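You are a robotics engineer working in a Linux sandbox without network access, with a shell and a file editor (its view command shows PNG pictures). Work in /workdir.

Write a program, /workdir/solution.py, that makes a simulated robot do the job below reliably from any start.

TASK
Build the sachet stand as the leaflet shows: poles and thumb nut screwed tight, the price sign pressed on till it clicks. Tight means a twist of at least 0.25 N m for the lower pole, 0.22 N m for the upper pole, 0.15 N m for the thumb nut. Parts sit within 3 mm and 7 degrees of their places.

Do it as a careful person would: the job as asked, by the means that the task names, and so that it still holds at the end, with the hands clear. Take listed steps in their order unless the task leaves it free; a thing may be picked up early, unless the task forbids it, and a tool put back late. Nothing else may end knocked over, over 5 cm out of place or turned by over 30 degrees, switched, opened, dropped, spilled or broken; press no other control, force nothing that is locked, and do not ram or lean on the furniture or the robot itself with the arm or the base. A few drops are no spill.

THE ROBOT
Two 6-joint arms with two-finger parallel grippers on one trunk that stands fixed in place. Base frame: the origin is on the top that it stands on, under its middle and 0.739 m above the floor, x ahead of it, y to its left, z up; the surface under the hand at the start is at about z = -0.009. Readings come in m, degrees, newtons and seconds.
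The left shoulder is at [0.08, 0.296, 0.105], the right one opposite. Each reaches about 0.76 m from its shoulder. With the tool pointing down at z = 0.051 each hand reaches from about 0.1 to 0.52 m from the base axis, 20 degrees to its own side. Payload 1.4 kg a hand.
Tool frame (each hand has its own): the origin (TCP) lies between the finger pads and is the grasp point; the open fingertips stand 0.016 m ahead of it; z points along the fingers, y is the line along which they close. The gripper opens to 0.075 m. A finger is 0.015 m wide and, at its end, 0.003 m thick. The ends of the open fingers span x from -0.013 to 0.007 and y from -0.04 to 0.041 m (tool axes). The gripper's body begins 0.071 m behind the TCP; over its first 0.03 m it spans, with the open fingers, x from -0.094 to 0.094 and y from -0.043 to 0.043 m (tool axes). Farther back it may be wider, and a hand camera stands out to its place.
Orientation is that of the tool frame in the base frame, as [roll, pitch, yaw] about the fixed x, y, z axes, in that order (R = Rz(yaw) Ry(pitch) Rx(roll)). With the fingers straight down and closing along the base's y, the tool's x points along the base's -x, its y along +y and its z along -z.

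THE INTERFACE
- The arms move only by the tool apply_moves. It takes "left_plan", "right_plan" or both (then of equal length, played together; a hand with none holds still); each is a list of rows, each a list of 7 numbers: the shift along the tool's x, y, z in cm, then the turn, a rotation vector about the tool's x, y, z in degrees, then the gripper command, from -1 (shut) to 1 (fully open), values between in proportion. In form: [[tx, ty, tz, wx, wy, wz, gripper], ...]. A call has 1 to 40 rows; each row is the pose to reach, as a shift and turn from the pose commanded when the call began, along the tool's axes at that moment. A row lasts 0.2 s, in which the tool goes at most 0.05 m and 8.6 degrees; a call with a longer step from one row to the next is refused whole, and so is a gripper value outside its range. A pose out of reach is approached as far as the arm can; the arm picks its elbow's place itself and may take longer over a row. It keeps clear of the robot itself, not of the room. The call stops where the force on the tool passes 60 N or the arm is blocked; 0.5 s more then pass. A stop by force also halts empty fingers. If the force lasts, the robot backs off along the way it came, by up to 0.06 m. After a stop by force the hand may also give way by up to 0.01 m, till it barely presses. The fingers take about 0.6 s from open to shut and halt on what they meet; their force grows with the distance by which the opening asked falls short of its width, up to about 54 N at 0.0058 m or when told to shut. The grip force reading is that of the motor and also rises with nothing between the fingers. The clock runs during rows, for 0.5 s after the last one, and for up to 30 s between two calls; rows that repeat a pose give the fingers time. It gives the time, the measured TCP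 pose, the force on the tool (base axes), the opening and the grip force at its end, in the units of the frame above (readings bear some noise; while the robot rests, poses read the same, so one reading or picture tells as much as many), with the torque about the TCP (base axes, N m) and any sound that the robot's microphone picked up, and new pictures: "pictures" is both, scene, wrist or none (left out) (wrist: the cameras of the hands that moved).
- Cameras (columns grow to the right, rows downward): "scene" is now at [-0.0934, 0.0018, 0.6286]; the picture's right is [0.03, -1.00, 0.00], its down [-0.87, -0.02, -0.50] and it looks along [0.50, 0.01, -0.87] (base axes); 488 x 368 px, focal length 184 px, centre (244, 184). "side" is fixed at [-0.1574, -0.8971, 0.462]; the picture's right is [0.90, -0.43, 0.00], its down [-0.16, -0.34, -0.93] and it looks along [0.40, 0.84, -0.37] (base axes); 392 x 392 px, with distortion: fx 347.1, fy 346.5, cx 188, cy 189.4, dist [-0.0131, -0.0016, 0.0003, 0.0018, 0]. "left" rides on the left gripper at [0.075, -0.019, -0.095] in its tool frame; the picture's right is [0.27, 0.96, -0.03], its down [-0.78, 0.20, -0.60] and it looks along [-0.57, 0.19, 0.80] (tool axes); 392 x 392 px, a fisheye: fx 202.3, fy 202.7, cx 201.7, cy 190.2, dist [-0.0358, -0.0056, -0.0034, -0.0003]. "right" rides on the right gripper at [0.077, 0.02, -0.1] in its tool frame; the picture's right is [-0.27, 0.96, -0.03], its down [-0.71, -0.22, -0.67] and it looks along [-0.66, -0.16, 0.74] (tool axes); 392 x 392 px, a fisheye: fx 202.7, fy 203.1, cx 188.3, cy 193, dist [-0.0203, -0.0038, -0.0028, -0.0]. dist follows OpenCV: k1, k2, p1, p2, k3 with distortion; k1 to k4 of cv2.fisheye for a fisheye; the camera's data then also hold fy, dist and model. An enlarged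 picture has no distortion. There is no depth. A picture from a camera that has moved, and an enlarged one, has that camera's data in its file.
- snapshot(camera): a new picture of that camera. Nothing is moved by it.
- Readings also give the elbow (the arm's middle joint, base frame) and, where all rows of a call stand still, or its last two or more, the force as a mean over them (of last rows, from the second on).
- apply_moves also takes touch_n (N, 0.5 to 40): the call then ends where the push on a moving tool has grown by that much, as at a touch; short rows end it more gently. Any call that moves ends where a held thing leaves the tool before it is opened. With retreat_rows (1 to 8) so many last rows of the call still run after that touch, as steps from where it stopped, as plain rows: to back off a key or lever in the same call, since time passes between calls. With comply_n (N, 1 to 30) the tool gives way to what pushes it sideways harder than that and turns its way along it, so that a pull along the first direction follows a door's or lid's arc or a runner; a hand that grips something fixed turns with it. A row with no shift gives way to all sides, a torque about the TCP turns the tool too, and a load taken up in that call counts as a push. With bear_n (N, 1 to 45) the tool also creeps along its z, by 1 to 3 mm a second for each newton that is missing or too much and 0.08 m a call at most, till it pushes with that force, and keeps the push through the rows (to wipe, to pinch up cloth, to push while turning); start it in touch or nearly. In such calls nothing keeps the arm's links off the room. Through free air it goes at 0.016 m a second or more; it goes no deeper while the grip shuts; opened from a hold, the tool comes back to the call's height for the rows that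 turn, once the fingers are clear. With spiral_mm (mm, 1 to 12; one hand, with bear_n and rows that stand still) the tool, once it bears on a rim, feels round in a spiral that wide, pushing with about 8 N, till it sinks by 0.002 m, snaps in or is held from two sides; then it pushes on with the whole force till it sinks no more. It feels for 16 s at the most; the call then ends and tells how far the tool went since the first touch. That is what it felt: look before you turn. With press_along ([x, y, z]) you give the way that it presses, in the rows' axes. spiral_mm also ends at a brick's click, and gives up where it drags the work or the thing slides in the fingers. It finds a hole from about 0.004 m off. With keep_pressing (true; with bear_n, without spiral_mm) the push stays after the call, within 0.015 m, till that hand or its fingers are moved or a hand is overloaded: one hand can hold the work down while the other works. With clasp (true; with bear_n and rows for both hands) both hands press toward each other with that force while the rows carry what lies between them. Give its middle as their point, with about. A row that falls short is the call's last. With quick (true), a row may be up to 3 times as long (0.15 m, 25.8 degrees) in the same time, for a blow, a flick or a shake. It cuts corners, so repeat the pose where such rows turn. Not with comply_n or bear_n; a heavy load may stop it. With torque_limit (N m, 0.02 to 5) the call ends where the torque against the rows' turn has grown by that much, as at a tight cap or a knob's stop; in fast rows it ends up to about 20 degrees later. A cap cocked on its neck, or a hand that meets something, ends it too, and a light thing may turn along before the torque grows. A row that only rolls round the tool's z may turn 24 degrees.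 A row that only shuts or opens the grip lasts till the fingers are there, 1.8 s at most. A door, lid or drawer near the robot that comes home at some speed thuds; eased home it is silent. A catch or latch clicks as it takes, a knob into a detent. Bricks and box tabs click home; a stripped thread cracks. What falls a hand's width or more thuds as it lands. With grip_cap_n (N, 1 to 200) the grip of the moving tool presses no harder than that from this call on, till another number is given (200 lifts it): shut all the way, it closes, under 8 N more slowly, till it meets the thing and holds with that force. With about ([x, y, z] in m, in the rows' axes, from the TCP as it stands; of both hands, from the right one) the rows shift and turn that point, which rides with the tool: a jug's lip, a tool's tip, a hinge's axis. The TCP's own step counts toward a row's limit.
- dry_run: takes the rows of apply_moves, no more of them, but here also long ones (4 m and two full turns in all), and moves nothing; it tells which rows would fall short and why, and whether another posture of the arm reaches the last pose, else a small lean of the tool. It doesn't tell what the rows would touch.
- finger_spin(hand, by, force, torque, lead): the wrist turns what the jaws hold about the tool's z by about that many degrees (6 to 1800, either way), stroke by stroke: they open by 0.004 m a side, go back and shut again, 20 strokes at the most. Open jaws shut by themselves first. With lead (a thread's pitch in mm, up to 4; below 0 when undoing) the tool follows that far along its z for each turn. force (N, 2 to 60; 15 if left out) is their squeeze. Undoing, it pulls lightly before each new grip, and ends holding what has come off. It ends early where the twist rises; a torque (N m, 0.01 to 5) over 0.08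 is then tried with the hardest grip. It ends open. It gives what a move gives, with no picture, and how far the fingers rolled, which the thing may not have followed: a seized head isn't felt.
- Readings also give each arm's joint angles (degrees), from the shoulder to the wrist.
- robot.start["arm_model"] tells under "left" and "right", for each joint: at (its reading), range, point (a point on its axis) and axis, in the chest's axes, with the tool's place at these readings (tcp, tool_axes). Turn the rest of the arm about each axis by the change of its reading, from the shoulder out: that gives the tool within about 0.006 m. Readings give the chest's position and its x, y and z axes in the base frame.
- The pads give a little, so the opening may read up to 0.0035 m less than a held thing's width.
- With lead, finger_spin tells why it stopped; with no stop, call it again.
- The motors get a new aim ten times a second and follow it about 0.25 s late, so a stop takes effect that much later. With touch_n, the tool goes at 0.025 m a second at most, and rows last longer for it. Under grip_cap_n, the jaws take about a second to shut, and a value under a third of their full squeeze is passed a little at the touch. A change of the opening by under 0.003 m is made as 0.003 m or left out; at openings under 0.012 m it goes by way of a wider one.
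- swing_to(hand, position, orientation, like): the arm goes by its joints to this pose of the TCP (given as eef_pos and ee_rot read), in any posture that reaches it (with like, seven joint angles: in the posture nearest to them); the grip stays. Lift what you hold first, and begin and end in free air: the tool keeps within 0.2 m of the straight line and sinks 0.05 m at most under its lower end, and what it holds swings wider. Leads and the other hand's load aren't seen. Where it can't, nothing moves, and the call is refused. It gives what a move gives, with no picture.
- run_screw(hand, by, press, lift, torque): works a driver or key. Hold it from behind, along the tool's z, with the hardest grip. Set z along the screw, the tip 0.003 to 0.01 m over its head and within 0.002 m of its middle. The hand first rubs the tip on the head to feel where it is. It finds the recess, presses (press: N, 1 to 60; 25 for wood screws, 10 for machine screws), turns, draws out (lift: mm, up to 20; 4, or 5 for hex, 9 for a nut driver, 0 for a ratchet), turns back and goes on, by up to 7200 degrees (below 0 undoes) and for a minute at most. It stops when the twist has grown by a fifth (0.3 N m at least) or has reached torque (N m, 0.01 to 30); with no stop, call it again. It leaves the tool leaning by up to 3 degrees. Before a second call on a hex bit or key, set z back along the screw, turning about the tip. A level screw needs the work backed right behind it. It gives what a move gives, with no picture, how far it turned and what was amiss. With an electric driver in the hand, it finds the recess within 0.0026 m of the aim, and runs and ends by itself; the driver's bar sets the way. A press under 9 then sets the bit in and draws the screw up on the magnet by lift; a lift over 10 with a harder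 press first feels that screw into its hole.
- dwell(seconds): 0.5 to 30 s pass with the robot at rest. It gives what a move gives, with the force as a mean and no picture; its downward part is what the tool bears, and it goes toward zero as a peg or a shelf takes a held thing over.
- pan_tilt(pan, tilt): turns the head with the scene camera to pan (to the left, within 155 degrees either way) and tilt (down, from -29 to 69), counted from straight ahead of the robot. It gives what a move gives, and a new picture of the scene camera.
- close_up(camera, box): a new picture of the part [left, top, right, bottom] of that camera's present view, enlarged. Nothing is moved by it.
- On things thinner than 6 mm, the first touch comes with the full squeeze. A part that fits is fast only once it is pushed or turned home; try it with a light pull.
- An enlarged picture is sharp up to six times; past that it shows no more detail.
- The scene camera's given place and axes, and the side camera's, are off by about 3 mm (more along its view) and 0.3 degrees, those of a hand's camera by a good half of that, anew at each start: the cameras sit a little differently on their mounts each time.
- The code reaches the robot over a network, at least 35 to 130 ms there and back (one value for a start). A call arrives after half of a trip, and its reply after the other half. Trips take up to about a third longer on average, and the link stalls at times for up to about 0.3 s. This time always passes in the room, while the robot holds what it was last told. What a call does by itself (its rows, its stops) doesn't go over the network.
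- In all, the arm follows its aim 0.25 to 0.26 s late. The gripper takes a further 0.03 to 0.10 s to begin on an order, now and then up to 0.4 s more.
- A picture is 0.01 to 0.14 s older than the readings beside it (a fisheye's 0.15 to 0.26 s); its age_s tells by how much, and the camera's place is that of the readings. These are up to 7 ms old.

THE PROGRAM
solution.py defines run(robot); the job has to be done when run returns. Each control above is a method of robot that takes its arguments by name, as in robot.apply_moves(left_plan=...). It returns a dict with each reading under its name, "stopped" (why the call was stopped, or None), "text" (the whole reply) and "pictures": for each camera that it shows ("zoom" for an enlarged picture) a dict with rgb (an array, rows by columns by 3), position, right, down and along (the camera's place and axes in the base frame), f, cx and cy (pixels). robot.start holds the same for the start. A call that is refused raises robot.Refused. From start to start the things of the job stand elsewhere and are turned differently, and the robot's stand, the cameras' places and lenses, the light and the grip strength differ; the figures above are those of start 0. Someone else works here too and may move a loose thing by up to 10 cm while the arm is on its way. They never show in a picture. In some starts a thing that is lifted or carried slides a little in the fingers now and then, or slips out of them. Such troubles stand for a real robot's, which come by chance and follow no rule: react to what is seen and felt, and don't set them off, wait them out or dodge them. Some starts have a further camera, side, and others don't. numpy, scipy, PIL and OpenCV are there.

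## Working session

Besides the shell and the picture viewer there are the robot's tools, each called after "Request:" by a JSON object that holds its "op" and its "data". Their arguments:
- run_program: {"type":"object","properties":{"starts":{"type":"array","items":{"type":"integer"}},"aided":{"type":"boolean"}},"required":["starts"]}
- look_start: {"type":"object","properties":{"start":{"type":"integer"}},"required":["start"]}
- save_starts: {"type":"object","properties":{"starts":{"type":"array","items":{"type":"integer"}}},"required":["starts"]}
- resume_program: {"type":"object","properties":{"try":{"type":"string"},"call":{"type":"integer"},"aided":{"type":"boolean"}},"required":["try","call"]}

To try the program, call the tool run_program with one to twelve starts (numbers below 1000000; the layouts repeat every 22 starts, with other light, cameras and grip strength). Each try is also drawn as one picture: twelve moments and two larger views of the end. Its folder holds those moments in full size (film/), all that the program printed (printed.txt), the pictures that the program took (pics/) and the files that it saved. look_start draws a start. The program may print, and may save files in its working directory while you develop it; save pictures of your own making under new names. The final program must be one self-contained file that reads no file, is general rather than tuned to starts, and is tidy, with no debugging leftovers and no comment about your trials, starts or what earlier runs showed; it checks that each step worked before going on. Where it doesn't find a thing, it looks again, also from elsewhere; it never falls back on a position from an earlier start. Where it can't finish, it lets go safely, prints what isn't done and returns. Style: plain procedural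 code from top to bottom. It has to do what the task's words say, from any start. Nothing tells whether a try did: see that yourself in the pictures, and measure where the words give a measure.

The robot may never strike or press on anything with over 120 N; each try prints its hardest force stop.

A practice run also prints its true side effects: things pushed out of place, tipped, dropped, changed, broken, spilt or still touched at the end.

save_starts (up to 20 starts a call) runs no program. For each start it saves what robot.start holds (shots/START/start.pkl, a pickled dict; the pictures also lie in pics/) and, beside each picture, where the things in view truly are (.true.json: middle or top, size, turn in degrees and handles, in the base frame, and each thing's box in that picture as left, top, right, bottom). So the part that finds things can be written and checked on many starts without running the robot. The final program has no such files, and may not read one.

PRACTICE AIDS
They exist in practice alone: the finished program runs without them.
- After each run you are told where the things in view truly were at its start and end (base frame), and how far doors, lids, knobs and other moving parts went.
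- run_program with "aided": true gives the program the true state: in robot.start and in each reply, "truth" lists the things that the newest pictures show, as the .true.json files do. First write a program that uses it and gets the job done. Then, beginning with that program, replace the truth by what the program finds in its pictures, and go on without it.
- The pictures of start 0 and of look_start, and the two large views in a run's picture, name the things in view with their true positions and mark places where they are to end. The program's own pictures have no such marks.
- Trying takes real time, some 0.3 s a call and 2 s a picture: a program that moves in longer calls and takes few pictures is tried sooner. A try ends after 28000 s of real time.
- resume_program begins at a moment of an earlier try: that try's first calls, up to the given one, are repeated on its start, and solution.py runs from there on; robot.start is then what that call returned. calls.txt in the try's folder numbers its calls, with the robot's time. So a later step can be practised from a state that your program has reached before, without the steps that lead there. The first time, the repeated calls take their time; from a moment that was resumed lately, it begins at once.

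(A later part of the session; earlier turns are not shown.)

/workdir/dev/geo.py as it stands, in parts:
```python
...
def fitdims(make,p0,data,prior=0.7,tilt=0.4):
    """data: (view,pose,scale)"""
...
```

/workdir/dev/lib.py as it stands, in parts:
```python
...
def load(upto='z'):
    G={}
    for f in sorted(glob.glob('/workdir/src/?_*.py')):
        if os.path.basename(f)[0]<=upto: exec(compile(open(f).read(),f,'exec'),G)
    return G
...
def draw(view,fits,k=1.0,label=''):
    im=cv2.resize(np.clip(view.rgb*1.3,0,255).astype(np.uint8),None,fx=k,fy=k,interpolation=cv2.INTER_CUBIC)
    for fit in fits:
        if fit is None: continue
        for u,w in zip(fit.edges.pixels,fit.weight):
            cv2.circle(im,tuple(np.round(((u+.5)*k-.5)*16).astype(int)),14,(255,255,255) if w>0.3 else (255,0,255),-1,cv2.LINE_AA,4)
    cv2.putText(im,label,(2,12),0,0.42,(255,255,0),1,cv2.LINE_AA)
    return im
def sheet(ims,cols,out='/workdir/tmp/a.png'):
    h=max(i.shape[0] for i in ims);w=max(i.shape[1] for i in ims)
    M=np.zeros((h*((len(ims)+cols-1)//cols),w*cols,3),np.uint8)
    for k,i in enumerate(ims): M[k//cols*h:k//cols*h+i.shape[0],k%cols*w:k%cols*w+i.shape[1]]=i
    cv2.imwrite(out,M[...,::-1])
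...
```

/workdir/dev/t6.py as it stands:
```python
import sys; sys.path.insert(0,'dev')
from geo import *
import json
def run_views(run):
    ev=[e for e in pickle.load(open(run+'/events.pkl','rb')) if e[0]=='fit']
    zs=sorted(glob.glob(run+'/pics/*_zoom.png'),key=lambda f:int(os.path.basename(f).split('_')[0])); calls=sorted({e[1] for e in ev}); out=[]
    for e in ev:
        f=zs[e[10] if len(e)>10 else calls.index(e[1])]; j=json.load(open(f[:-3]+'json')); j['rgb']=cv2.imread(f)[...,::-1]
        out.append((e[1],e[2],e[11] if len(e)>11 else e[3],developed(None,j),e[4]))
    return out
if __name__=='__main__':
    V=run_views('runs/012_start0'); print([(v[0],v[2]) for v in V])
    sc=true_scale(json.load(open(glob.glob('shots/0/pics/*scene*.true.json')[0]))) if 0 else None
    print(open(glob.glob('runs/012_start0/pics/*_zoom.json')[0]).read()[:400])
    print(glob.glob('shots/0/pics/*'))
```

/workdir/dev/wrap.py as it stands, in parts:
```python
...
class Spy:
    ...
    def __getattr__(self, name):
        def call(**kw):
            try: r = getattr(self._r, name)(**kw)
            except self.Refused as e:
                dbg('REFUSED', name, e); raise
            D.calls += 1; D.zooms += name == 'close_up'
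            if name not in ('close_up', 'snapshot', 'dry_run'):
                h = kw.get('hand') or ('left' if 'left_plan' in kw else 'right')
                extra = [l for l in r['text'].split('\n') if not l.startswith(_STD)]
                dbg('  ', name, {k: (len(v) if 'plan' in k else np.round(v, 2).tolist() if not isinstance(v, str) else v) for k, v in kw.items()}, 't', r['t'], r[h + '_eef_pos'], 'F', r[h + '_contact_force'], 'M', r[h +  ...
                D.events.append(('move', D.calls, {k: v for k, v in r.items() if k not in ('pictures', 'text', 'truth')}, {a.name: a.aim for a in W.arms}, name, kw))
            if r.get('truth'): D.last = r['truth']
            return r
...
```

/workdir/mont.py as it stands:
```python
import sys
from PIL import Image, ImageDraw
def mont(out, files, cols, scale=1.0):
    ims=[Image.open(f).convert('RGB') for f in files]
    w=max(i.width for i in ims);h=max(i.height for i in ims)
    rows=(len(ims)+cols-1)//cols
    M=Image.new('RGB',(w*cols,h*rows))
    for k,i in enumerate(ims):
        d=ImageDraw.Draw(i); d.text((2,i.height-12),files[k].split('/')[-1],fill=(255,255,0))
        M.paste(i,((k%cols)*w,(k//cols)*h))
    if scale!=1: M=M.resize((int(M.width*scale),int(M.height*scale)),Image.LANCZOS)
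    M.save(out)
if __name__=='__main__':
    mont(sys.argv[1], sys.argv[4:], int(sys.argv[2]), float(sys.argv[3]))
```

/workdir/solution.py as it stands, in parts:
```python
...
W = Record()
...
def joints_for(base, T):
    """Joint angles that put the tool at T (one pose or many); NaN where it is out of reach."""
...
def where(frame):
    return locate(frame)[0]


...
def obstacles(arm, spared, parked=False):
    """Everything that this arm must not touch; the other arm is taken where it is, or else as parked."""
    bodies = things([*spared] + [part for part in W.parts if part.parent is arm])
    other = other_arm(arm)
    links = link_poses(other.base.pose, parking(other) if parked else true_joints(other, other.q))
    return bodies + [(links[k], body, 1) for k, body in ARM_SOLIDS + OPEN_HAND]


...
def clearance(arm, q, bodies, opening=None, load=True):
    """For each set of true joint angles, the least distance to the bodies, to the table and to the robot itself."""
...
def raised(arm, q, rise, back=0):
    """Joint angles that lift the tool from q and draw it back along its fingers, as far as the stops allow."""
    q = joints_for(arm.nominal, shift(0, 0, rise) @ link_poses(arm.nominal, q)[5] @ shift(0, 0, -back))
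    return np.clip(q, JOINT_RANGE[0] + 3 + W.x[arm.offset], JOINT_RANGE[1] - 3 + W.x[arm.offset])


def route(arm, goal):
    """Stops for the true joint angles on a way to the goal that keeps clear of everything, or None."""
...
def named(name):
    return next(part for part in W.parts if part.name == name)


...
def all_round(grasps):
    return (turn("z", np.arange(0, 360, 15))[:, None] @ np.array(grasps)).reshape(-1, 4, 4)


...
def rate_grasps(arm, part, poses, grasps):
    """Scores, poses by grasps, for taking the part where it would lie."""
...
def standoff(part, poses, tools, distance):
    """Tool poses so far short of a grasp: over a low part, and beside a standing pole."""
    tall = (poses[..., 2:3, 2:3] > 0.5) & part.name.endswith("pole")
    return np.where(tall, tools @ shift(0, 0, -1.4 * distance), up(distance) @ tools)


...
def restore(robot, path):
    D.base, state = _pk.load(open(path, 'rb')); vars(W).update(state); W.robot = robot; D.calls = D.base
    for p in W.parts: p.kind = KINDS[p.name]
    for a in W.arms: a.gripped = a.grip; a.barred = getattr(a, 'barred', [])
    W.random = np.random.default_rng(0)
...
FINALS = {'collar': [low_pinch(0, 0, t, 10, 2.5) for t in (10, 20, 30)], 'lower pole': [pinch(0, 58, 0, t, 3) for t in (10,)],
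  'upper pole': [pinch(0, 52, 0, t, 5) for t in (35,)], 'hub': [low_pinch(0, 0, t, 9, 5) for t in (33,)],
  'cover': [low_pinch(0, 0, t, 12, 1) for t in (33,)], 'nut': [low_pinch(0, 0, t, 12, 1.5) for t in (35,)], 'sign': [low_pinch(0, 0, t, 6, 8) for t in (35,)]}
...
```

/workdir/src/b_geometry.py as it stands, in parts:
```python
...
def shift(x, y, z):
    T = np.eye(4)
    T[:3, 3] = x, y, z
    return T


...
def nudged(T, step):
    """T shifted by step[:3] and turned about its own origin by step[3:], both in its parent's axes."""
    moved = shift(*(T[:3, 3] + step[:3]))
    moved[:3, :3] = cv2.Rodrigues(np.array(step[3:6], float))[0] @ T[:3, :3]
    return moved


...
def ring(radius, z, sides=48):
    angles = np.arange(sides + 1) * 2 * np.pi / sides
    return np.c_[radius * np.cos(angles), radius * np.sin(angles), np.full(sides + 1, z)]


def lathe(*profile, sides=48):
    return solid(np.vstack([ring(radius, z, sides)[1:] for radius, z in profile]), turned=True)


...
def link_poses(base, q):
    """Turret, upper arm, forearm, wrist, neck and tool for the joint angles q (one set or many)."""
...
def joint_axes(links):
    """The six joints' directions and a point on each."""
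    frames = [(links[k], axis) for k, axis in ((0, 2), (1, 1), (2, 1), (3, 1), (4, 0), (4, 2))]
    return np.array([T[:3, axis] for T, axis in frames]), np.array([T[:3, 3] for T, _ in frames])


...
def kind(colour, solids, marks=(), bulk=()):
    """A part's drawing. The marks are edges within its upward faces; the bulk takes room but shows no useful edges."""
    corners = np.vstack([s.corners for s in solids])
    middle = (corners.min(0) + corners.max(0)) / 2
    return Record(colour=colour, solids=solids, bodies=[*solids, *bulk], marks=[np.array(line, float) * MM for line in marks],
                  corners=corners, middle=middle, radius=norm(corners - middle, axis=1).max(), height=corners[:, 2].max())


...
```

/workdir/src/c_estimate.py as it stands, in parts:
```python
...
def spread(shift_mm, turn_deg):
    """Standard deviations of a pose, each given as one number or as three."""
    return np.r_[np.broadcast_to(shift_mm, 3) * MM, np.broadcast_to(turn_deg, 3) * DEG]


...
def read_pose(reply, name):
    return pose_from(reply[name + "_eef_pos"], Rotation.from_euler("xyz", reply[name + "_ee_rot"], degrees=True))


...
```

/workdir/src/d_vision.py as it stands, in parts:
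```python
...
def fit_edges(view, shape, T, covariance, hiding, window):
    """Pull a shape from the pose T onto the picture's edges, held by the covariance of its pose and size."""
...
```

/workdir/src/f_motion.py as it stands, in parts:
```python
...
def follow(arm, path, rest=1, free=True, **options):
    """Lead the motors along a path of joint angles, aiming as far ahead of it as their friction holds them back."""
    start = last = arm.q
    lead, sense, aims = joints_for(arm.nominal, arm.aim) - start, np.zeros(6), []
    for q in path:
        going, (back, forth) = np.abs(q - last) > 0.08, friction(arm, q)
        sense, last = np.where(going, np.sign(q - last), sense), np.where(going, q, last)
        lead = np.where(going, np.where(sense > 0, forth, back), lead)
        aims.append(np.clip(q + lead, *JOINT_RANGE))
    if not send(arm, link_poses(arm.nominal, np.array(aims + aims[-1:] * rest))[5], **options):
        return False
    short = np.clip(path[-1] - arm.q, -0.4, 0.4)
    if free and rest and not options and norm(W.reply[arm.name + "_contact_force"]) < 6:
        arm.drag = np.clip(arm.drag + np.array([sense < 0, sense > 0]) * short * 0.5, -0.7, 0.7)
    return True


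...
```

```bash
cd /workdir && ./dv 016_start0 94 700 'EDGE|SEAT|STROKE|DEEPER|TWIST|TIGHT|HEIGHT|TRUTH (thumb|price|upper|slott|hub)|PLAN|sound|HOOK|PRESS|SEARCH' 330 | sed -E 's/([0-9]\.[0-9])[0-9]{3,}/\1/g' | awk '/TWIST [0-9]+ /{printf "%s/%s ",$4,$6; next} {print}'
```

```text
[94] HEIGHT 18.0
[94] PLAN lower pole 3.4 right -.5 (array([.35,-.27,-.01]),np.float64(1.0))
[107] PLAN lower pole 3.9 right -.34 (array([.19,.25,.01]),np.float64(.0))
[124] PLAN lower pole 4.2 right -.57 (array([.39,-.27,-0.]),np.float64(1.0))
[141] PLAN lower pole 5.0 right -.98 False
[150] STROKE 200.0
[167] EDGE lower pole 42 0 [.4 -.3 38.2 0. .2 63.7] 38.4
[168] DEEPER 38.3
[171] TWIST .04151999820626366 [.4 1. 37.7 -.2 .2 -130.2]
.06/38.0 .05/36.6 .06/36.0 -.01/35.3 .03/34.5 .03/33.8 .03/33.1 .18/32.5 [217] TIGHT 0 .05 [.56 1.1 .31 .47 -.33 .24] [101.0,92.0]
[219] TIGHT 1 .28 [.79 1.01 .1 .37 -.25 .03] [101.0,92.0]
[221] TIGHT 2 .38 [.8 .64 .19 .42 -.27 -.82] [101.0,92.0]
[223] TIGHT 3 .39 [.71 .89 .18 .45 -.27 -1.93] [101.0,90.0]
[225] TIGHT 4 .41 [.7 .92 .19 .42 -.29 -3.14] [101.0,89.0]
[227] TIGHT 5 .54 [.75 1.05 .16 .4 -.3 -4.54] [101.0,88.0]
[232] HEIGHT 31.9
[232] PLAN upper pole 5.0 right -.82 False
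[241] STROKE 130.0
[260] EDGE upper pole 116 0 [-1.9 .2 114.1 .2 0. -135.8] 114.7
[262] EDGE upper pole 116 1 [-.5 -0. 110.2 -.3 .4 -134.7] 110.8
[263] DEEPER 110.6
[264] TRUTH upper pole [.366,-.146,.165] yaw -33.0 tilt 0 [.102,.228]
[265] TWIST .0644019536836437 [.9 -1.8 109.6 .2 .8 100.5]
[266] TRUTH upper pole [.366,-.146,.165] yaw -158.0 tilt 0 [.102,.228]
[268] TRUTH upper pole [.366,-.146,.165] yaw -158.0 tilt 0 [.102,.228]
[271] TRUTH upper pole [.366,-.146,.165] yaw -158.0 tilt 0 [.102,.228]
.05/110.3 .04/109.6 .03/109.1 [279] TRUTH upper pole [.366,-.146,.163] yaw -171.0 tilt 0 [.101,.226]
.05/108.7 .05/108.6 .04/108.1 [287] TRUTH upper pole [.366,-.146,.162] yaw 176.0 tilt 0 [.099,.225]
.04/107.7 .07/107.3 .05/106.8 [295] TRUTH upper pole [.366,-.146,.161] yaw 162.0 tilt 0 [.098,.224]
.05/106.4 .08/105.9 .03/105.4 [303] TRUTH upper pole [.366,-.146,.16] yaw 148.0 tilt 0 [.097,.222]
.21/105.0 [306] TRUTH upper pole [.366,-.146,.159] yaw 46.0 tilt 0 [.096,.222]
[309] TIGHT 0 .17 [-.79 -.59 -1.25 -.05 -.1 .17] [101.0,46.0]
[311] TIGHT 1 .31 [-.91 -.06 -1.33 -.08 -.14 -.14] [101.0,46.0]
[313] TIGHT 2 .38 [-.86 -.76 -1.3 .02 -.23 -2.07] [101.0,44.0]
[315] TIGHT 3 .44 [-.76 -.78 -1.22 .01 -.2 -3.13] [101.0,43.0]
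[317] TIGHT 4 .52 [-.88 -.64 -1.3 -.02 -.23 -4.55] [101.0,42.0]
[322] TRUTH upper pole [.366,-.146,.159] yaw 42.0 tilt 0 [.096,.222]
[322] HEIGHT 104.8
[322] PLAN hub 4.9 right -.84 False
[322] PLAN hub 4.7 right -.84 False
[322] PLAN hub 3.6 right -.84 False
[322] PLAN hub 3.5 right -.84 False
[322] PLAN hub 5.0 left -.97 (array([.29,.18,-.01]),np.float64(1.0))
[339] PLAN hub 5.0 right -.84 False
[369] EDGE hub 232.7 0 [-.5 .4 226. .2 -.1 -165.2] 227.3
[370] EDGE hub 206 0 [.2 -.5 198.7 0. -.1 -165.3] 199.9
[371] SEAT 180.0
[376] TRUTH slotted hub [.367,-.146,.181] yaw -65.0 tilt 0 [.17,.192]
[376] HEIGHT 178.6
[376] PLAN hook 4.9 right -.87 False
[395] HOOK hover [-.41 -.26 3.99 5.66 -8.1 .65] [.4 .4 .66 .38 .41 .36]
[396] HOOK down [-.03 -.71 .56 5.5 -7.83 .69]
[397] HOOK wiggled [.44 .06 -3.32 5.96 -8.3 .49]
[399] HOOK seen [.53 .44 -3.76 5.95 -8.25 .73]
[400] HOOK level [-.08 .79 -4.41 -.11 -.12 -0.]
[401] HOOK deeper [-.06 .3 -11.22 .15 -.1 .05]
[402] HOOK deeper [.13 .13 -17.88 .02 -.16 .07]
[403] HOOK deeper [-.07 -.21 -17.8 -.55 .67 -.04]
[409] TRUTH slotted hub [.366,-.146,.181] yaw -6.0 tilt 2 [.169,.193]
[409] HEIGHT 179.1
[412] HOOK end [-.13 .3 -17.75 .44 3.09 .09] [{'name': 'hook arm','centre': [.335,-.188,.185],'size': [.073,.013,.026],'yaw': -126.0,'tilt': 4,'foot_top_z': [.169,.2]}]
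[412] PLAN cover 5.0 right -.84 False
[439] EDGE cover 232.7 0 [1.9 -.8 225.2 .3 -.2 39.9] 226.6
[440] EDGE cover 206 0 [1.4 -.5 209. -1.1 -.7 40.] 210.3
[442] EDGE cover 206 1 [1.9 -.5 208.9 -1.3 -.6 40.1] 210.2
[450] EDGE cover 206 2 [1.6 -.6 208.4 -1.2 -.5 39.9] 209.7
[452] EDGE cover 206 3 [.2 .1 200.6 .2 -0. 40.1] 201.9
[453] SEAT 201.3
[458] TRUTH hub cover [.367,-.146,.196] yaw 147.0 tilt 0 [.192,.2]
[458] HEIGHT 199.7
[458] PLAN nut 4.6 right -.82 False
[467] STROKE 70.0
[483] EDGE nut 232.7 0 [.6 -.2 226.1 -.1 0. 149.6] 227.7
[484] DEEPER 223.2
[485] DEEPER 218.0
[486] DEEPER 218.0
[487] TRUTH thumb nut [.367,-.146,.215] yaw -110.0 tilt 0 [.209,.221]
[488] TWIST .07868353723139279 [.5 -0. 216.8 -.6 -0. 85.5]
[489] TRUTH thumb nut [.367,-.146,.215] yaw -174.0 tilt 0 [.209,.221]
[491] TRUTH thumb nut [.367,-.146,.215] yaw -174.0 tilt 0 [.209,.221]
[494] TRUTH thumb nut [.367,-.146,.215] yaw -174.0 tilt 0 [.209,.221]
.07/217.6 .08/218.0 .1/217.8 [502] TRUTH thumb nut [.367,-.146,.214] yaw -39.0 tilt 0 [.208,.22]
.07/217.5 .09/217.1 .06/216.8 [510] TRUTH thumb nut [.367,-.146,.213] yaw 97.0 tilt 0 [.207,.219]
.05/216.6 .08/216.3 .06/216.1 [518] TRUTH thumb nut [.367,-.146,.213] yaw -129.0 tilt 0 [.207,.219]
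.07/215.8 .06/215.4 .09/215.1 [526] TRUTH thumb nut [.367,-.146,.212] yaw -3.0 tilt 0 [.206,.218]
.08/214.8 .03/214.6 .08/214.3 [534] TRUTH thumb nut [.367,-.146,.211] yaw 118.0 tilt 0 [.205,.217]
.04/214.0 .07/213.5 .08/213.2 [542] TRUTH thumb nut [.367,-.146,.21] yaw -139.0 tilt 0 [.204,.216]
.07/212.9 .09/212.6 .04/212.3 [550] TRUTH thumb nut [.367,-.146,.209] yaw -34.0 tilt 0 [.203,.215]
.06/212.0 .07/211.7 .06/211.4 [558] TRUTH thumb nut [.367,-.145,.208] yaw 70.0 tilt 0 [.202,.214]
.09/211.1 .02/210.8 .05/210.5 [566] TRUTH thumb nut [.367,-.145,.207] yaw 174.0 tilt 0 [.201,.213]
.05/210.2 .07/209.9 .08/209.6 [574] TRUTH thumb nut [.367,-.145,.207] yaw -83.0 tilt 0 [.201,.212]
.13/209.3 -.03/209.0 .25/208.8 [581] TRUTH thumb nut [.366,-.147,.206] yaw -131.0 tilt 0 [.2,.212]
[584] TIGHT 0 -.0 [-1.16 -.97 .2 -.19 -.2 .63] [98.0,-131.0]
[586] TIGHT 1 .22 [-1.19 -.91 .14 -.19 -.26 .38] [98.0,-131.0]
[588] TIGHT 2 .34 [-.81 -1.18 .08 -.34 -.29 -1.22] [98.0,-132.0]
[590] TIGHT 3 .32 [-.73 -.96 .1 -.24 -.32 -2.67] [98.0,-132.0]
[592] TIGHT 4 .38 [-.56 -.87 .14 -.17 -.48 -3.88] [98.0,-132.0]
[594] TIGHT 5 .4 [-.18 -.56 .04 -.17 -.56 -5.1] [98.0,-132.0]
[599] TRUTH thumb nut [.366,-.147,.206] yaw -132.0 tilt 0 [.2,.212]
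[599] HEIGHT 208.4
[599] PLAN sign 3.6 right -.82 False
[602] SEARCH sign
[605] PLAN sign 3.6 right -.82 False
[617] PLAN sign 3.5 right -.82 False
[618] PLAN sign 3.3 right -.82 False
[619] PLAN sign 3.3 right -.82 False
[620] PLAN sign 3.1 right -.82 False
[650] EDGE sign 232.7 0 [.2 -.2 226.5 0. 0. 120.1] 228.0
[651] PRESS 226 [.4 -.5 225. -.2 -0. 120.] 226.5
[652] TRUTH price sign [.366,-.146,.233] yaw -142.0 tilt 0 [.217,.25]
[653] PRESS 223 [.8 -.5 222.3 -.1 -0. 119.9] 223.7
[654] TRUTH price sign [.366,-.146,.231] yaw -142.0 tilt 1 [.214,.247]
[655] PRESS 220 [.2 .2 222. -.4 0. 119.9] 223.4
[656] TRUTH price sign [.366,-.146,.23] yaw -143.0 tilt 0 [.214,.247]
[657] PRESS 217 [.4 -.3 221.8 -.7 -.2 119.9] 223.3
[658] TRUTH price sign [.366,-.146,.23] yaw -143.0 tilt 0 [.214,.247]
[659] PRESS 214 [.6 -.3 222. -1.4 -.5 120.1] 223.4
[660] TRUTH price sign [.366,-.146,.231] yaw -142.0 tilt 1 [.214,.247]
[661] PRESS 211 [.9 0. 221.8 -1.5 -.5 120.] 223.3
[662] TRUTH price sign [.366,-.146,.231] yaw -142.0 tilt 1 [.214,.247]
[663] PRESS 208 [1.1 0. 222. -1.6 -.8 120.] 223.4
[664] TRUTH price sign [.366,-.147,.23] yaw -142.0 tilt 1 [.214,.247]
[665] PRESS 205 [.9 .6 221.8 -2.5 -.9 119.9] 223.2
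[666] TRUTH price sign [.366,-.147,.23] yaw -143.0 tilt 2 [.213,.248]
[667] PRESS 202 [1. -0. 221.7 -2.8 -1.1 119.8] 223.2
[668] TRUTH price sign [.366,-.147,.23] yaw -143.0 tilt 3 [.213,.248]
[669] PRESS 199 [1.2 0. 221.7 -3.3 -1.3 119.9] 223.2
[670] TRUTH price sign [.366,-.147,.23] yaw -143.0 tilt 3 [.213,.248]
[675] TRUTH price sign [.366,-.147,.23] yaw -143.0 tilt 0 [.214,.247]
[675] HEIGHT 221.1
```

```bash
cd /workdir && ./dv 016_start0 649 672 'apply' 200; grep -c -i "click\|thud\|crack" runs/016_start*/dbg.txt; ./dv 016_start0 322 324 . 250 | tail -8; ./dv 016_start0 599 622 'fit|PLAN|stopp|reach|REFU' 250; python mont.py tmp/a.png 4 1 $(ls runs/016_start0/fit_0{234,236,469,673}*)
```

```text
[650] mv r 5} t 1221.3 [.3666,-.1579,.233] F [.7,1.3,2.7] M [-.04,.08,-.02] w .0419 53.4
[651] mv r 2} t 1222.3 [.3667,-.1583,.2314] F [1.5,1.1,1.7] M [-.04,.07,.02] w .0419 54.0
[653] mv r 2} t 1223.4 [.3672,-.1584,.2287] F [1.1,.0,2.8] M [-.02,-.01,.01] w .0419 54.1
[655] mv r 2} t 1224.6 [.3662,-.157,.2283] F [1.9,-.9,2.2] M [-.04,.03,.05] w .0419 53.9
[657] mv r 2} t 1225.7 [.3665,-.1579,.228] F [1.1,-.4,3.8] M [-.08,.04,-.05] w .0419 53.9
[659] mv r 2} t 1226.7 [.3665,-.158,.2278] F [.2,.5,6.0] M [-.11,.08,-.04] w .0419 53.8
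[661] mv r 2} t 1227.8 [.3668,-.1576,.2276] F [-3.0,-1.3,8.3] M [-.19,.13,.0] w .0419 54.0
[663] mv r 2} t 1228.9 [.367,-.1578,.2277] F [-2.6,-1.7,10.4] M [-.11,.13,-.02] w .0419 53.8
[665] mv r 2} t 1230.0 [.3664,-.1568,.2271] F [-2.5,-1.9,11.4] M [-.07,.21,.02] w .0419 53.5
[667] mv r 2} t 1231.0 [.3666,-.1578,.2269] F [-4.2,-1.4,12.2] M [-.1,.17,-.04] w .0419 53.7
[669] mv r 2} t 1232.2 [.3667,-.1579,.2267] F [-4.0,-1.2,12.7] M [-.12,.19,-.07] w .0419 53.8
[671] mv r 2} t 1233.4 [.3684,-.1568,.1993] F [-.7,-.3,1.3] M [-.03,.02,-.03] w .0619 .0
[672] mv r 7,'grip_cap_n': 200} t 1235.4 [.3488,-.1673,.2324] F [-.8,-.8,-1.1] M [.02,-.06,-.04] w .0619 .0
runs/016_start0/dbg.txt:0
runs/016_start2/dbg.txt:0
runs/016_start6/dbg.txt:0
[322] CHECKPOINT upper_pole
[322] PLAN hub 4.9 right -.84 False
[322] PLAN hub 4.7 right -.84 False
[322] PLAN hub 3.6 right -.84 False
[322] PLAN hub 3.5 right -.84 False
[322] PLAN hub 5.0 left -.97 (array([.29,.18,-.01]),np.float64(1.0))
[323] mv r 11} t 612.1 [.3661,-.2964,.3233] F [-.3,-.8,-3.3] M [.0,-.03,.04] w .0748 .1
[324] mv l 13} t 615.3 [.3498,.1938,.0642] F [.7,.6,1.0] M [.0,.05,-.02] w .075 .1
[599] PLAN sign 3.6 right -.82 False
[602] fit right sign sup .07 sh .80 sur 31 mm [-1.7 -7.7 -33.3] deg [.4 -1.7 .5]
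[605] fit scene sign sup .79 sh 1.00 sur 0 mm [-1.1 -.3 .1] deg [-.1 0. -0.]
[605] PLAN sign 3.6 right -.82 False
[608] fit right sign sup .57 sh .93 sur 8 mm [-1.2 .5 -.3] deg [.6 7.3 -2.1]
[609] mv r 6} t 1189.3 [.1847,-.3061,.0515] F [-.1,.4,1.0] M [.04,.05,.01] w .0619 .1 right hand out of reach,approached as far as the arm can: row 3 (row 3: the arm would meet the robot's body; short by .008 m and 1.0 degrees)
[611] fit right sign sup .56 sh .91 sur 7 mm [-.8 .4 -.1] deg [-1.5 -4.3 1.]
[612] mv r 9} t 1191.0 [.1843,-.3063,.0496] F [1.0,.4,.7] M [.02,.04,.03] w .0619 .2 right hand out of reach,approached as far as the arm can: row 1 (row 1: the arm would meet the robot's body; short by .005 m and .0 degrees)
[614] mv r 6} t 1192.7 [.1843,-.3064,.0495] F [.5,-.4,-.3] M [.03,.03,-.01] w .0619 .1 right hand out of reach,approached as far as the arm can: row 1 (row 1: the arm would meet the robot's body; short by .01 m and 1.0 degrees)
[616] mv r 6} t 1194.2 [.1843,-.3064,.0495] F [.6,-.1,.2] M [-.02,.0,-.03] w .0619 .1 right hand out of reach,approached as far as the arm can: row 1 (row 1: the arm would meet the robot's body; short by .01 m and 1.0 degrees)
[617] PLAN sign 3.5 right -.82 False
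[618] PLAN sign 3.3 right -.82 False
[619] PLAN sign 3.3 right -.82 False
[620] PLAN sign 3.1 right -.82 False
```

View /workdir/tmp/a.png

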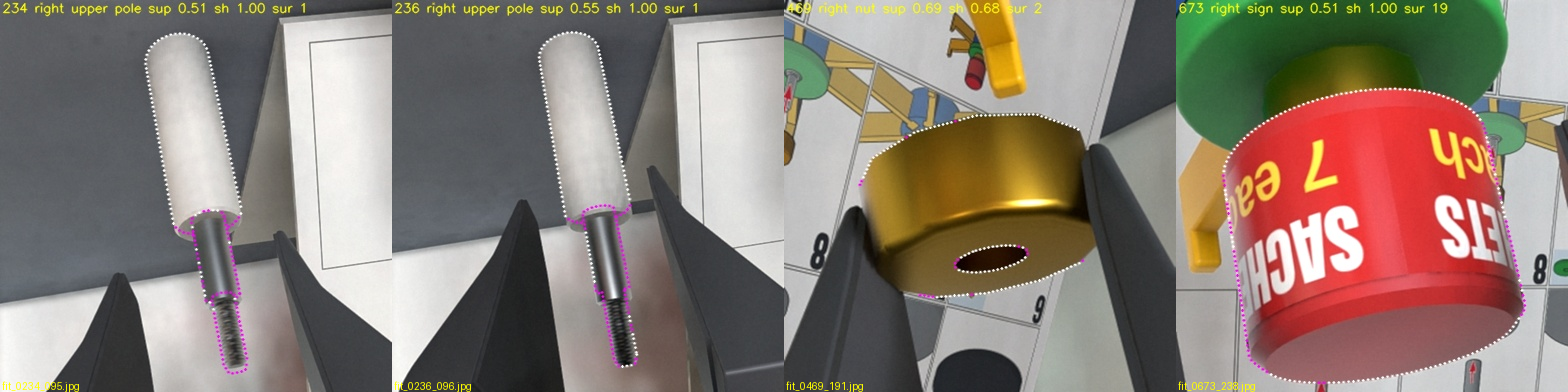

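```bash
cd /workdir; ./dv 016_start2 195 240 'fit|EDGE|PLAN' 110 | sed -E 's/([0-9]\.[0-9])[0-9]{3,}/\1/g'; echo; ./dv 016_start6 368 392 . 150 | grep -v TRUTH; ./dv 016_start6 93 368 'EDGE|SEAT|STROKE|DEEPER|TIGHT|HEIGHT|sound' 90 | sed -E 's/([0-9]\.[0-9])[0-9]{3,}/\1/g'
```

```text
[195] PLAN upper pole 4.9 left -.82 False
[197] fit left upper pole sup .42 sh 1.00 sur 1 mm [.8 -.1 -2.1] deg [0. -.3 .1]
[199] fit left upper pole sup .41 sh .97 sur 4 mm [-.1 1.1 -5.] deg [-.3 6.8 -2.7]
[203] fit left upper pole sup .46 sh .66 sur 6 mm [-1. -.1 -4.8] deg [.1 -1.3 -2.5]
[205] fit left upper pole sup .30 sh .67 sur 11 mm [.3 -.5 .4] deg [-6.2 3.8 -.8]
[206] fit left collar sup .86 sh .67 sur 1 mm [-.7 .3 -.3] deg [-0. .5 -.2]
[207] fit left lower pole sup .58 sh 1.00 sur 3 mm [.7 .8 .3] deg [-.2 .1 .2]
[208] fit scene collar sup .88 sh .54 sur 3 mm [.5 .5 .1] deg [0. 0. 0.]
[209] fit scene lower pole sup .59 sh .56 sur 1 mm [-.1 -0. -.4] deg [-.2 .6 .4]
[211] fit left upper pole sup .33 sh .66 sur 5 mm [-0. .4 -2.6] deg [-4.1 1.3 .1]
[212] fit left collar sup .85 sh .67 sur 3 mm [-.4 -.4 -.6] deg [-0. -.3 .1]
[213] fit left lower pole sup .57 sh .84 sur 2 mm [.5 -.2 -0.] deg [-.1 .3 .2]
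[214] fit scene collar sup .90 sh .43 sur 1 mm [-0. .2 .1] deg [0. .2 .4]
[215] fit scene lower pole sup .65 sh .33 sur 1 mm [.2 -0. -0.] deg [-0. .3 .7]
[217] fit left upper pole sup .33 sh .66 sur 5 mm [-0. .3 -2.2] deg [-4.3 1. .1]
[218] fit left collar sup .85 sh .66 sur 1 mm [0. .5 .1] deg [-.1 -.7 .3]
[219] fit left lower pole sup .59 sh .81 sur 0 mm [.1 -.3 .6] deg [-.2 -.6 .4]
[220] EDGE upper pole 116 0 [-2.4 1.5 118.5 0. .2 116.8] 117.4
[222] EDGE upper pole 116 1 [2.3 -.2 117.2 -.8 .6 117.4] 116.1
[224] fit left upper pole sup .30 sh .66 sur 2 mm [-0. .1 -2.] deg [-2.5 0. .2]
[225] fit left collar sup .85 sh .67 sur 2 mm [-1. -.2 -.7] deg [0. 0. -.1]
[226] fit left lower pole sup .61 sh .85 sur 0 mm [.2 -0. .2] deg [-.1 -.5 .3]
[227] fit scene collar sup .89 sh .47 sur 1 mm [-0. .1 0.] deg [0. .2 .4]
[228] fit scene lower pole sup .66 sh .37 sur 1 mm [.2 -0. -0.] deg [0. -.4 -.3]
[229] EDGE upper pole 116 2 [1.9 -1.4 118.4 -.9 .9 117.3] 117.3
[231] EDGE upper pole 116 3 [2.1 -1.2 118.1 -1. .4 117.] 117.0
[233] fit left upper pole sup .30 sh .54 sur 26 mm [.3 -2.3 2.] deg [.3 1.7 -2.]
[234] fit left collar sup .87 sh .66 sur 2 mm [-.1 .9 .5] deg [-.1 .3 -.2]
[235] fit left lower pole sup .63 sh .84 sur 0 mm [.3 -.2 .6] deg [-.1 -.1 .1]
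[236] fit scene collar sup .90 sh .46 sur 1 mm [-0. .1 0.] deg [0. .2 .4]
[237] fit scene lower pole sup .58 sh .36 sur 1 mm [.3 -.1 -.1] deg [-0. .2 .4]
[238] EDGE upper pole 116 4 [1.8 -.8 118. -1. .8 117.3] 116.8
[240] EDGE upper pole 116 5 [2.4 -2.5 118.2 -.8 .9 117.2] 117.1

[368] HEIGHT 178.510214245065
[368] CHECKPOINT hub
[368] PLAN hook 4.7 right -.87 False
[368] PLAN hook 4.7 left -1.0 (array([.4 ,.16,-.01]),np.float64(1.0))
[369] mv r 11} t 704.5 [.3833,-.3051,.3339] F [-.9,.0,-2.9] M [.01,-.02,.03] w .0263 .1
[370] mv l 17} t 708.5 [.3605,.069,.0601] F [-1.7,1.0,-.2] M [.02,.02,.01] w .0255 .0
[371] fit left hook sup .81 sh 1.00 sur 2 mm [-.4 .4 -.2] deg [.3 -.2 -.1]
[372] mv l 6} t 710.5 [.3622,.0678,.0315] F [-.4,1.0,.8] M [.02,.07,.04] w .0255 .1
[373] fit left hook sup .78 sh 1.00 sur 3 mm [-.1 .5 -.3] deg [.4 -.2 -.1]
[374] mv l 5} t 712.3 [.3612,.0669,.0122] F [.6,.5,1.3] M [-.01,.02,.04] w .0255 .1
[375] mv l 2} t 713.3 [.3604,.0682,.0104] F [-2.3,1.9,-1.2] M [.01,.01,.01] w .0255 .1
[376] mv l 2} t 714.5 [.3602,.0685,.0105] F [-2.1,1.9,1.3] M [.0,-.01,.04] w .0067 59.8
[377] mv l 7} t 716.5 [.3621,.0702,.0484] F [.2,-.3,-1.6] M [.0,.01,.0] w .0067 59.9
[378] fit left hook sup .83 sh .44 sur 1 mm [-0. .2 -1.1] deg [-.5 .1 0.]
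[379] mv l 6} t 718.5 [.4106,.108,.0425] F [-2.6,1.6,-.9] M [-.02,.0,.01] w .0067 60.3
[380] fit left hook sup .83 sh .44 sur 1 mm [0. .5 -.8] deg [-.7 0. .1]
[381] fit scene hook sup .89 sh .43 sur 1 mm [.5 -.5 -.6] deg [.1 0. .1]
[382] mv l 5} t 720.4 [.4112,.1077,.0136] F [-.4,-.9,1.2] M [.03,.04,.03] w .0067 59.9
[383] mv l 5} t 722.0 [.4118,.1094,.0099] F [.2,-.5,4.2] M [-.12,.03,-.05] w .0067 59.6
[384] mv l 2} t 723.2 [.4111,.11,.008] F [-1.1,-.4,5.0] M [.0,-.05,-.03] w .0255 .0
[385] mv l 9} t 725.6 [.412,.1103,.061] F [-.9,.1,-1.0] M [-.01,-.01,.0] w .0259 .1
[386] fit left hook sup .81 sh 1.00 sur 2 mm [-.1 -.8 -.3] deg [.3 -.4 .1]
[386] PLAN hook 4.7 right -.87 False
[387] mv l 17} t 729.8 [.3849,.22,.3464] F [-.1,-.7,-.5] M [-.02,-.04,-.05] w .0259 .1
[387] PLAN hook 4.7 left -1.0 (array([.36,.18,-.01]),np.float64(1.0))
[388] mv l 19} t 734.9 [.4104,.1094,.064] F [.6,-.6,.6] M [.02,.04,.05] w .0259 .0
[389] fit left hook sup .82 sh 1.00 sur 1 mm [.1 .8 -.5] deg [.4 -.1 -.1]
[390] mv l 7} t 737.0 [.4103,.1076,.0326] F [.7,.0,1.2] M [.05,.01,.06] w .0259 .1
[391] fit left hook sup .79 sh 1.00 sur 2 mm [-.1 .2 -.3] deg [.2 -0. -.1]
[392] mv l 6} t 739.0 [.4095,.1084,.0119] F [-.6,.0,.8] M [.0,.01,-.03] w .0259 .0
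[93] HEIGHT 17.6
[140] STROKE 200.0
[157] EDGE lower pole 42 0 [-1.3 -.8 43.4 -.2 -.2 136.5] 40.7
[159] EDGE lower pole 42 1 [.2 .5 39.8 -.1 -.2 136.7] 37.4
[160] DEEPER 35.7
[199] TIGHT 0 -.03 [1.29 2.35 1.76 .65 -.37 .02] [175.0,-39.0]
[201] TIGHT 1 .33 [1.51 1.6 1.52 .65 -.36 -.31] [175.0,-39.0]
[203] TIGHT 2 .53 [1.39 1.71 1.51 .65 -.36 -.4] [175.0,-39.0]
[208] HEIGHT 31.5
[218] STROKE 130.0
[235] EDGE upper pole 116 0 [-1.2 -.2 120.7 0. -.1 175.6] 113.3
[236] DEEPER 110.0
[237] DEEPER 109.8
[291] TIGHT 0 .12 [.67 .58 1.81 .23 -.39 .07] [173.0,-154.0]
[293] TIGHT 1 .46 [.03 -.27 2.39 .43 -.72 -.91] [172.0,-155.0]
[295] TIGHT 2 .65 [.19 -.16 2.08 .38 -.61 -1.4] [172.0,-155.0]
[300] HEIGHT 103.2
[361] EDGE hub 232.7 0 [-.4 -.2 242. .2 .1 11.] 227.1
[362] EDGE hub 206 0 [.4 -.6 212.9 .2 .1 10.7] 199.8
[363] SEAT 179.6
[368] HEIGHT 178.5
```

```bash
cd /workdir && cat > tmp/x.py <<'E'
import sys; sys.path.insert(0,'dev')
from lib import *
exec(open('solution.py').read())
restore(None,'runs/016_start0/ck_upper_pole.pkl'); arm=W.arms[1]; part=named('hub'); F=all_round(FINALS['hub']); sc=rate_grasps(arm,part,where(part),F)[0]; print(sc)
q=joints_for(arm.base.pose,standoff(part,where(part),where(part)@F[sc.argmax()],.05)); t=_time.time(); print(q,route(arm,q),_time.time()-t)
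B=obstacles(arm,())
for way in ((0,0),(0.04, 0), (0, 0.06), (0.1, 0), (0.05, 0.09), (0.2, 0)): w=raised(arm,q,*way); print(w,np.array(clearance(arm,w,B)).T,[clearance(arm,w,b)[0] for b in (B[:-9],B[-9:])])
for l in (15,30): w=q-[0,l,0,0,0,0]; print(w,np.array(clearance(arm,w,B)).T,[clearance(arm,w,b)[0] for b in (B[:-9],B[-9:])])
print(where(W.arms[0])[:3,3])
E
python tmp/x.py; ./dv 016_start6 440 489 'fit|PLAN|SEARCH|sound|stopp' 110 | tail -14
```

```text
[-1.   -1.   -1.    4.85  4.7   3.51  3.57 -1.   -1.   -1.   -1.   -1.   -1.   -1.   -1.   -1.   -1.   -1.   -1.   -1.   -1.   -1.   -1.   -1.  ]
[ 59.41  58.32  35.01  56.66 -13.83 -22.87] None 0.5423152446746826
[ 59.41  58.32  35.01  56.66 -13.83 -22.87] [[0.02 0.06 0.12]] [array([0.03]), array([0.02])]
[ 59.41    nan    nan    nan -13.83 -22.87] [[nan nan nan]] [array([nan]), array([nan])]
[ 61.05  49.2   40.23  60.94 -14.65 -24.34] [[0.01 0.11 0.12]] [array([0.09]), array([0.01])]
[ 59.41    nan    nan    nan -13.83 -22.87] [[nan nan nan]] [array([nan]), array([nan])]
[ 61.95    nan    nan    nan -15.09 -25.15] [[nan nan nan]] [array([nan]), array([nan])]
[ 59.41    nan    nan    nan -13.83 -22.87] [[nan nan nan]] [array([nan]), array([nan])]
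[ 59.41  43.32  35.01  56.66 -13.83 -22.87] [[-0.02  0.11  0.13]] [array([0.11]), array([-0.02])]
[ 59.41  28.32  35.01  56.66 -13.83 -22.87] [[-0.    0.12  0.15]] [array([0.12]), array([-0.])]
[0.37 0.22 0.33]
[463] fit left hook sup .84 sh .44 sur 1 mm [-.9 -.3 -.5] deg [-1.2 .2 .2]
[465] fit left hook sup .82 sh .44 sur 1 mm [-0. .3 -.5] deg [-.7 .2 0.]
[470] fit left hook sup .81 sh 1.00 sur 1 mm [.6 .6 -.1] deg [.5 -.4 .2]
[470] PLAN hook 5.0 right -.87 False
[471] PLAN hook 4.7 left -1.0 (array([.4 ,.09,-.01]),np.float64(1.0))
[473] fit left hook sup .81 sh 1.00 sur 2 mm [-0. -.6 .6] deg [-.3 .2 -.1]
[475] fit left hook sup .82 sh 1.00 sur 2 mm [-.3 .5 .7] deg [-.6 -.1 -.2]
[479] fit left hook sup .83 sh .46 sur 0 mm [-.7 -.6 .9] deg [.4 .7 .2]
[481] fit left hook sup .87 sh .46 sur 1 mm [-.4 -.6 1.2] deg [-0. -.2 .3]
[486] fit left hook sup .29 sh 1.00 sur 26 mm [-2.7 -3.1 3.1] deg [-.1 0. -0.]
[486] SEARCH hook
[489] fit scene hook sup .34 sh 1.00 sur 74 mm [-2.6 -16. 8.9] deg [0. 1.2 2.9]
[489] PLAN hook -1.0 right -.87 False
[489] PLAN hook -1.0 right -.87 False
```

```bash
cd /workdir && ./dv 016_start6 476 486 'apply' 130; cat > tmp/x.py <<'E'
import sys; sys.path.insert(0,'dev')
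from lib import *
globals().update(load('g')); np.set_printoptions(precision=2,suppress=True,linewidth=170)
import matplotlib; matplotlib.use('Agg'); import matplotlib.pyplot as plt
fig,ax=plt.subplots(2,3,figsize=(12,6)); ax=ax.ravel()
for run,h in (('016_start0','right'),('016_start6','right'),('016_start2','left')):
    N=shift(.06,.3 if h=='left' else -.3,0); R=[]
    for e in pickle.load(open('runs/%s/events.pkl'%run,'rb')):
        if e[0]=='move' and h+'_plan' in e[5]:
            r=e[2]; T=read_pose(r,h); q=joints_for(N,T); lead=joints_for(N,e[3][h])-q; a,p=joint_axes(link_poses(N,q))
            tau=np.cross(a,T[:3,3]-p)@r[h+'_contact_force']+a@r[h+'_ft_torque']; R.append(np.r_[e[1],lead,tau])
    R=np.array(R)
    if run[-1]=='0': print(R[(R[:,0]>654)&(R[:,0]<670)])
    for j in range(6): ax[j].plot(R[:,1+j],R[:,7+j],'.',ms=3); ax[j].grid(True); ax[j].set_title('j%d'%(j+1))
plt.tight_layout(); plt.savefig('tmp/a.png',dpi=80)
E
python tmp/x.py
```

```text
[476] mv l 5} t 873.4 [.3352,.171,.0134] F [.6,.8,.6] M [.05,.05,-.05] w .0259 .0
[477] mv l 2} t 874.6 [.3357,.1709,.0133] F [.6,.1,.4] M [.0,.03,.02] w .0067 59.7
[478] mv l 7} t 876.6 [.3357,.1724,.0488] F [.1,-.3,-1.5] M [-.02,-.02,.01] w .0067 60.2
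[480] mv l 15} t 880.4 [.368,.0789,.0437] F [-3.3,2.0,-1.4] M [.02,-.04,.05] w .0067 59.5
[482] mv l 5} t 882.1 [.3673,.078,.0161] F [1.0,.8,1.6] M [.04,.03,-.01] w .0067 59.9
[483] mv l 5} t 883.8 [.3677,.0786,.0118] F [.5,.8,5.0] M [.09,-.16,.08] w .0067 60.5
[484] mv l 2} t 885.0 [.3675,.0787,.0094] F [.2,-.6,1.0] M [.05,-.03,.02] w .0259 .0
[485] mv l 9} t 887.4 [.3675,.0803,.0605] F [-.6,-.8,-1.6] M [.0,-.01,.0] w .0259 .1Traceback (most recent call last):
  File "/workdir/tmp/x.py", line 4, in <module>
    import matplotlib; matplotlib.use('Agg'); import matplotlib.pyplot as plt
    ^^^^^^^^^^^^^^^^^
ModuleNotFoundError: No module named 'matplotlib'
```

View /workdir/tmp/a.png

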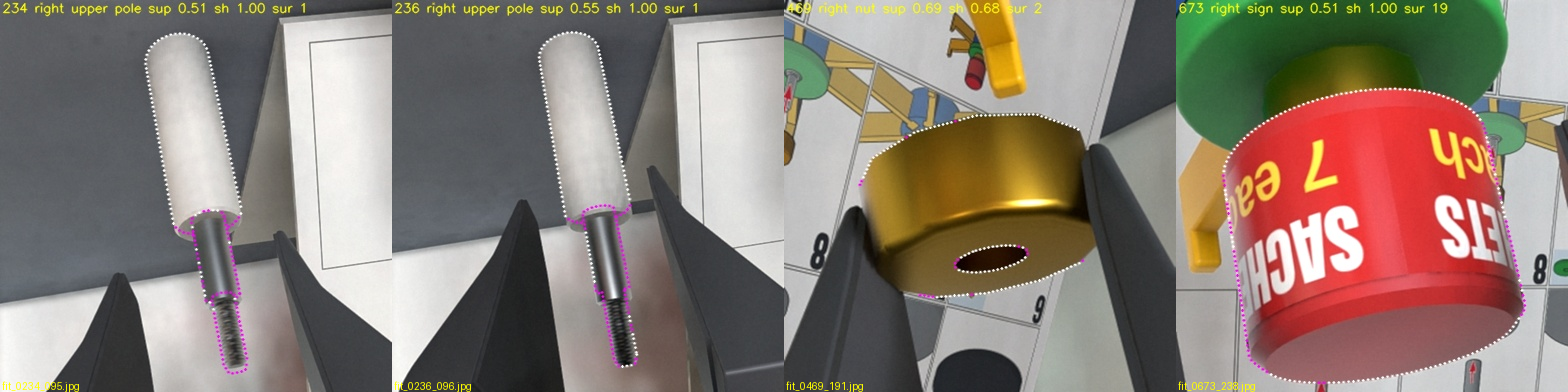

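```bash
cd /workdir && cat > tmp/x.py <<'E'
import sys; sys.path.insert(0,'dev')
from lib import *
globals().update(load('g')); np.set_printoptions(precision=2,suppress=True,linewidth=170)
A=[]
for run,h in (('016_start0','right'),('016_start6','right'),('016_start2','left'),('013_start0','right')):
    N=shift(.06,.3 if h=='left' else -.3,0); R=[]
    for e in pickle.load(open('runs/%s/events.pkl'%run,'rb')):
        if e[0]=='move' and h+'_plan' in e[5] and len(e[5])==1:
            r=e[2]; T=read_pose(r,h); q=joints_for(N,T); lead=joints_for(N,e[3][h])-q; a,p=joint_axes(link_poses(N,q))
            tau=np.cross(a,T[:3,3]-p)@r[h+'_contact_force']+a@r[h+'_ft_torque']; R.append(np.r_[e[1],lead,tau])
    R=np.array(R); A.append(R)
    if run=='016_start0': print(R[(R[:,0]>654)&(R[:,0]<670)|(R[:,0]>215)&(R[:,0]<227)])
    if run=='013_start0': print(R[(R[:,0]>176)&(R[:,0]<181)])
A=np.vstack(A); A=A[np.abs(A[:,1:7]).max(1)<7]
for j in range(6):
    b=np.round(A[:,1+j]*2)/2; print(j+1,' '.join('%.1f:%.2f'%(v,np.median(A[b==v,7+j])) for v in np.unique(b) if (b==v).sum()>1))
E
python tmp/x.py
```

```text
[[216.     0.15  -0.78   1.11  -0.9   -1.05  -0.71  -0.49  -0.67  -1.37  -0.46  -0.04   0.13]
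 [218.     0.11   1.07   1.31  -1.21  -1.2   -1.98  -0.32  -1.36  -1.26  -0.02   0.11   0.31]
 [220.    -0.15   1.15   1.2   -1.15  -1.28  -2.59  -0.09  -1.6   -1.74  -0.27   0.1    0.42]
 [222.    -0.19   1.15   1.19  -1.16  -1.29  -2.94   0.09  -2.03  -1.68   0.08   0.18   0.38]
 [224.    -0.3    1.17   1.17  -1.16  -1.29  -3.2   -0.12  -1.59  -1.26   0.14   0.05   0.42]
 [226.    -0.34   1.15   1.2   -1.15  -1.28  -3.27   0.11  -2.    -1.81  -0.09   0.04   0.56]
 [655.     0.12  -0.89   1.31  -1.41  -0.13  -0.38  -0.5   -0.49  -0.84  -0.44  -0.26   0.13]
 [657.    -0.37  -0.69   1.63  -1.54   0.8    0.77  -0.33  -1.04  -1.25  -0.43  -0.2    0.02]
 [659.    -0.4    0.15   1.43  -1.14   0.77   0.52   0.08  -1.74  -1.86  -0.48   0.    -0.02]
 [661.    -0.48   1.49   2.26  -1.66   0.84  -0.72   0.03  -2.85  -2.01   0.24  -0.06   0.04]
 [663.    -0.35   1.41   2.99  -2.15   0.52  -0.73  -0.17  -3.52  -2.75  -0.02  -0.08   0.01]
 [665.     0.08   2.1    2.58  -1.59  -0.01  -0.38  -0.2   -3.78  -3.06  -0.09  -0.05   0.02]
 [667.    -0.45   2.37   2.85  -1.72   1.01   0.92   0.13  -4.22  -3.18   0.1    0.08  -0.06]
 [669.    -0.41   2.67   3.03  -1.71   0.91   0.8    0.13  -4.32  -3.38  -0.01   0.08  -0.09]]
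[[177.    -0.36   0.86   0.44  -0.93   0.75  -0.51  -0.02   0.24   0.46   0.28  -0.11   0.06]
 [178.    -0.32   0.84   1.04  -1.66  -0.69   0.5    0.06  -1.03  -1.02  -0.14   0.22  -0.05]
 [179.    -0.21   0.94   1.74  -2.45  -0.86   0.38  -0.3   -2.71  -2.2    0.03   0.27  -0.03]
 [180.     0.18   1.41   1.89  -2.72  -0.79  -0.59  -0.07  -3.23  -2.68  -0.05   0.38   0.03]]
1 -1.0:0.10 -0.5:0.16 0.0:-0.02 0.5:-0.13 1.0:0.04
2 -2.0:0.47 -1.5:0.12 -1.0:-0.18 -0.5:-0.26 -0.0:0.02 0.5:0.00 1.0:-0.03 1.5:-0.81 2.5:-4.22
3 -2.0:0.90 -1.5:0.80 -1.0:0.76 -0.5:0.54 0.0:-0.17 0.5:-0.45 1.0:-0.63 1.5:-1.28 2.0:-2.63 2.5:-2.01 3.0:-3.18
4 -2.5:-0.45 -2.0:-0.09 -1.5:-0.25 -1.0:-0.11 -0.5:-0.00 -0.0:0.02 0.5:0.09 1.0:0.38 1.5:0.53 2.0:0.36
5 -2.0:0.08 -1.5:0.05 -1.0:0.04 -0.5:0.01 0.0:0.01 0.5:0.00 1.0:-0.00 1.5:-0.05 2.0:-0.10 2.5:-0.16
6 -3.5:0.42 -3.0:0.37 -2.5:0.29 -2.0:0.16 -1.5:0.12 -1.0:0.00 -0.5:0.03 -0.0:0.01 0.5:-0.03 1.0:-0.06 1.5:0.00 2.5:-0.01
```

```bash
cd /workdir && cat > tmp/x.py <<'E'
import sys; sys.path.insert(0,'dev')
from t6 import *
data=[]
for run,sc in (('016_start0',.9913),('016_start2',1.0128),('016_start6',1.0667)):
    V=[v for v in run_views('runs/'+run) if v[2]=='upper pole']; print([(v[0],v[1]) for v in V][:6]); data+=[(v[3],v[4],sc) for v in V[:4]]
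make=lambda L,b,r,S,c,t:kind('steel',[lathe((12.5,0),(12.5,L-b),(12.5-b,L)),lathe((r,L),(r,S-c),(r-c,S)),lathe((t,S),(t,124.7),(2.95,126.7))],[ring(12.5-b,L)])
p=[74,1,6.2,104.7,.6,3.85]; rng=np.random.default_rng(0); new=[]
for v,T,sc in data:
    W.x=np.array([sc-1]); fs=[fit_edges(v,make(*p),nudged(T,rng.normal(size=6)*spread((1,2,4),1)),np.diag(np.r_[spread(2,1.5),0]**2),[],5) for _ in range(30)]
    f=max(fs,key=lambda f:f.support); new.append((v,f.pose,sc))
data=new
F=fitdims(make,p,data,prior=1,tilt=1.5)
sheet([draw(data[j][0],[F[j]],1.0) for j in (2,3,6,11)],4)
E
python tmp/x.py
```

```text
[(15, 'scene'), (234, 'right'), (236, 'right'), (241, 'right'), (243, 'right'), (246, 'scene')]
[(14, 'scene'), (197, 'left'), (199, 'left'), (203, 'left'), (205, 'left'), (211, 'left')]
[(14, 'scene'), (210, 'right'), (212, 'right'), (218, 'right'), (220, 'right'), (226, 'right')]
[ 74.06   0.87   6.25 104.58   0.47   3.15] +- [0.12 0.09 0.03 0.14 0.21 0.04] [0.75 0.77 0.7  0.73 0.73 0.7  0.63 0.61 0.71 0.82 0.75 0.64]
```

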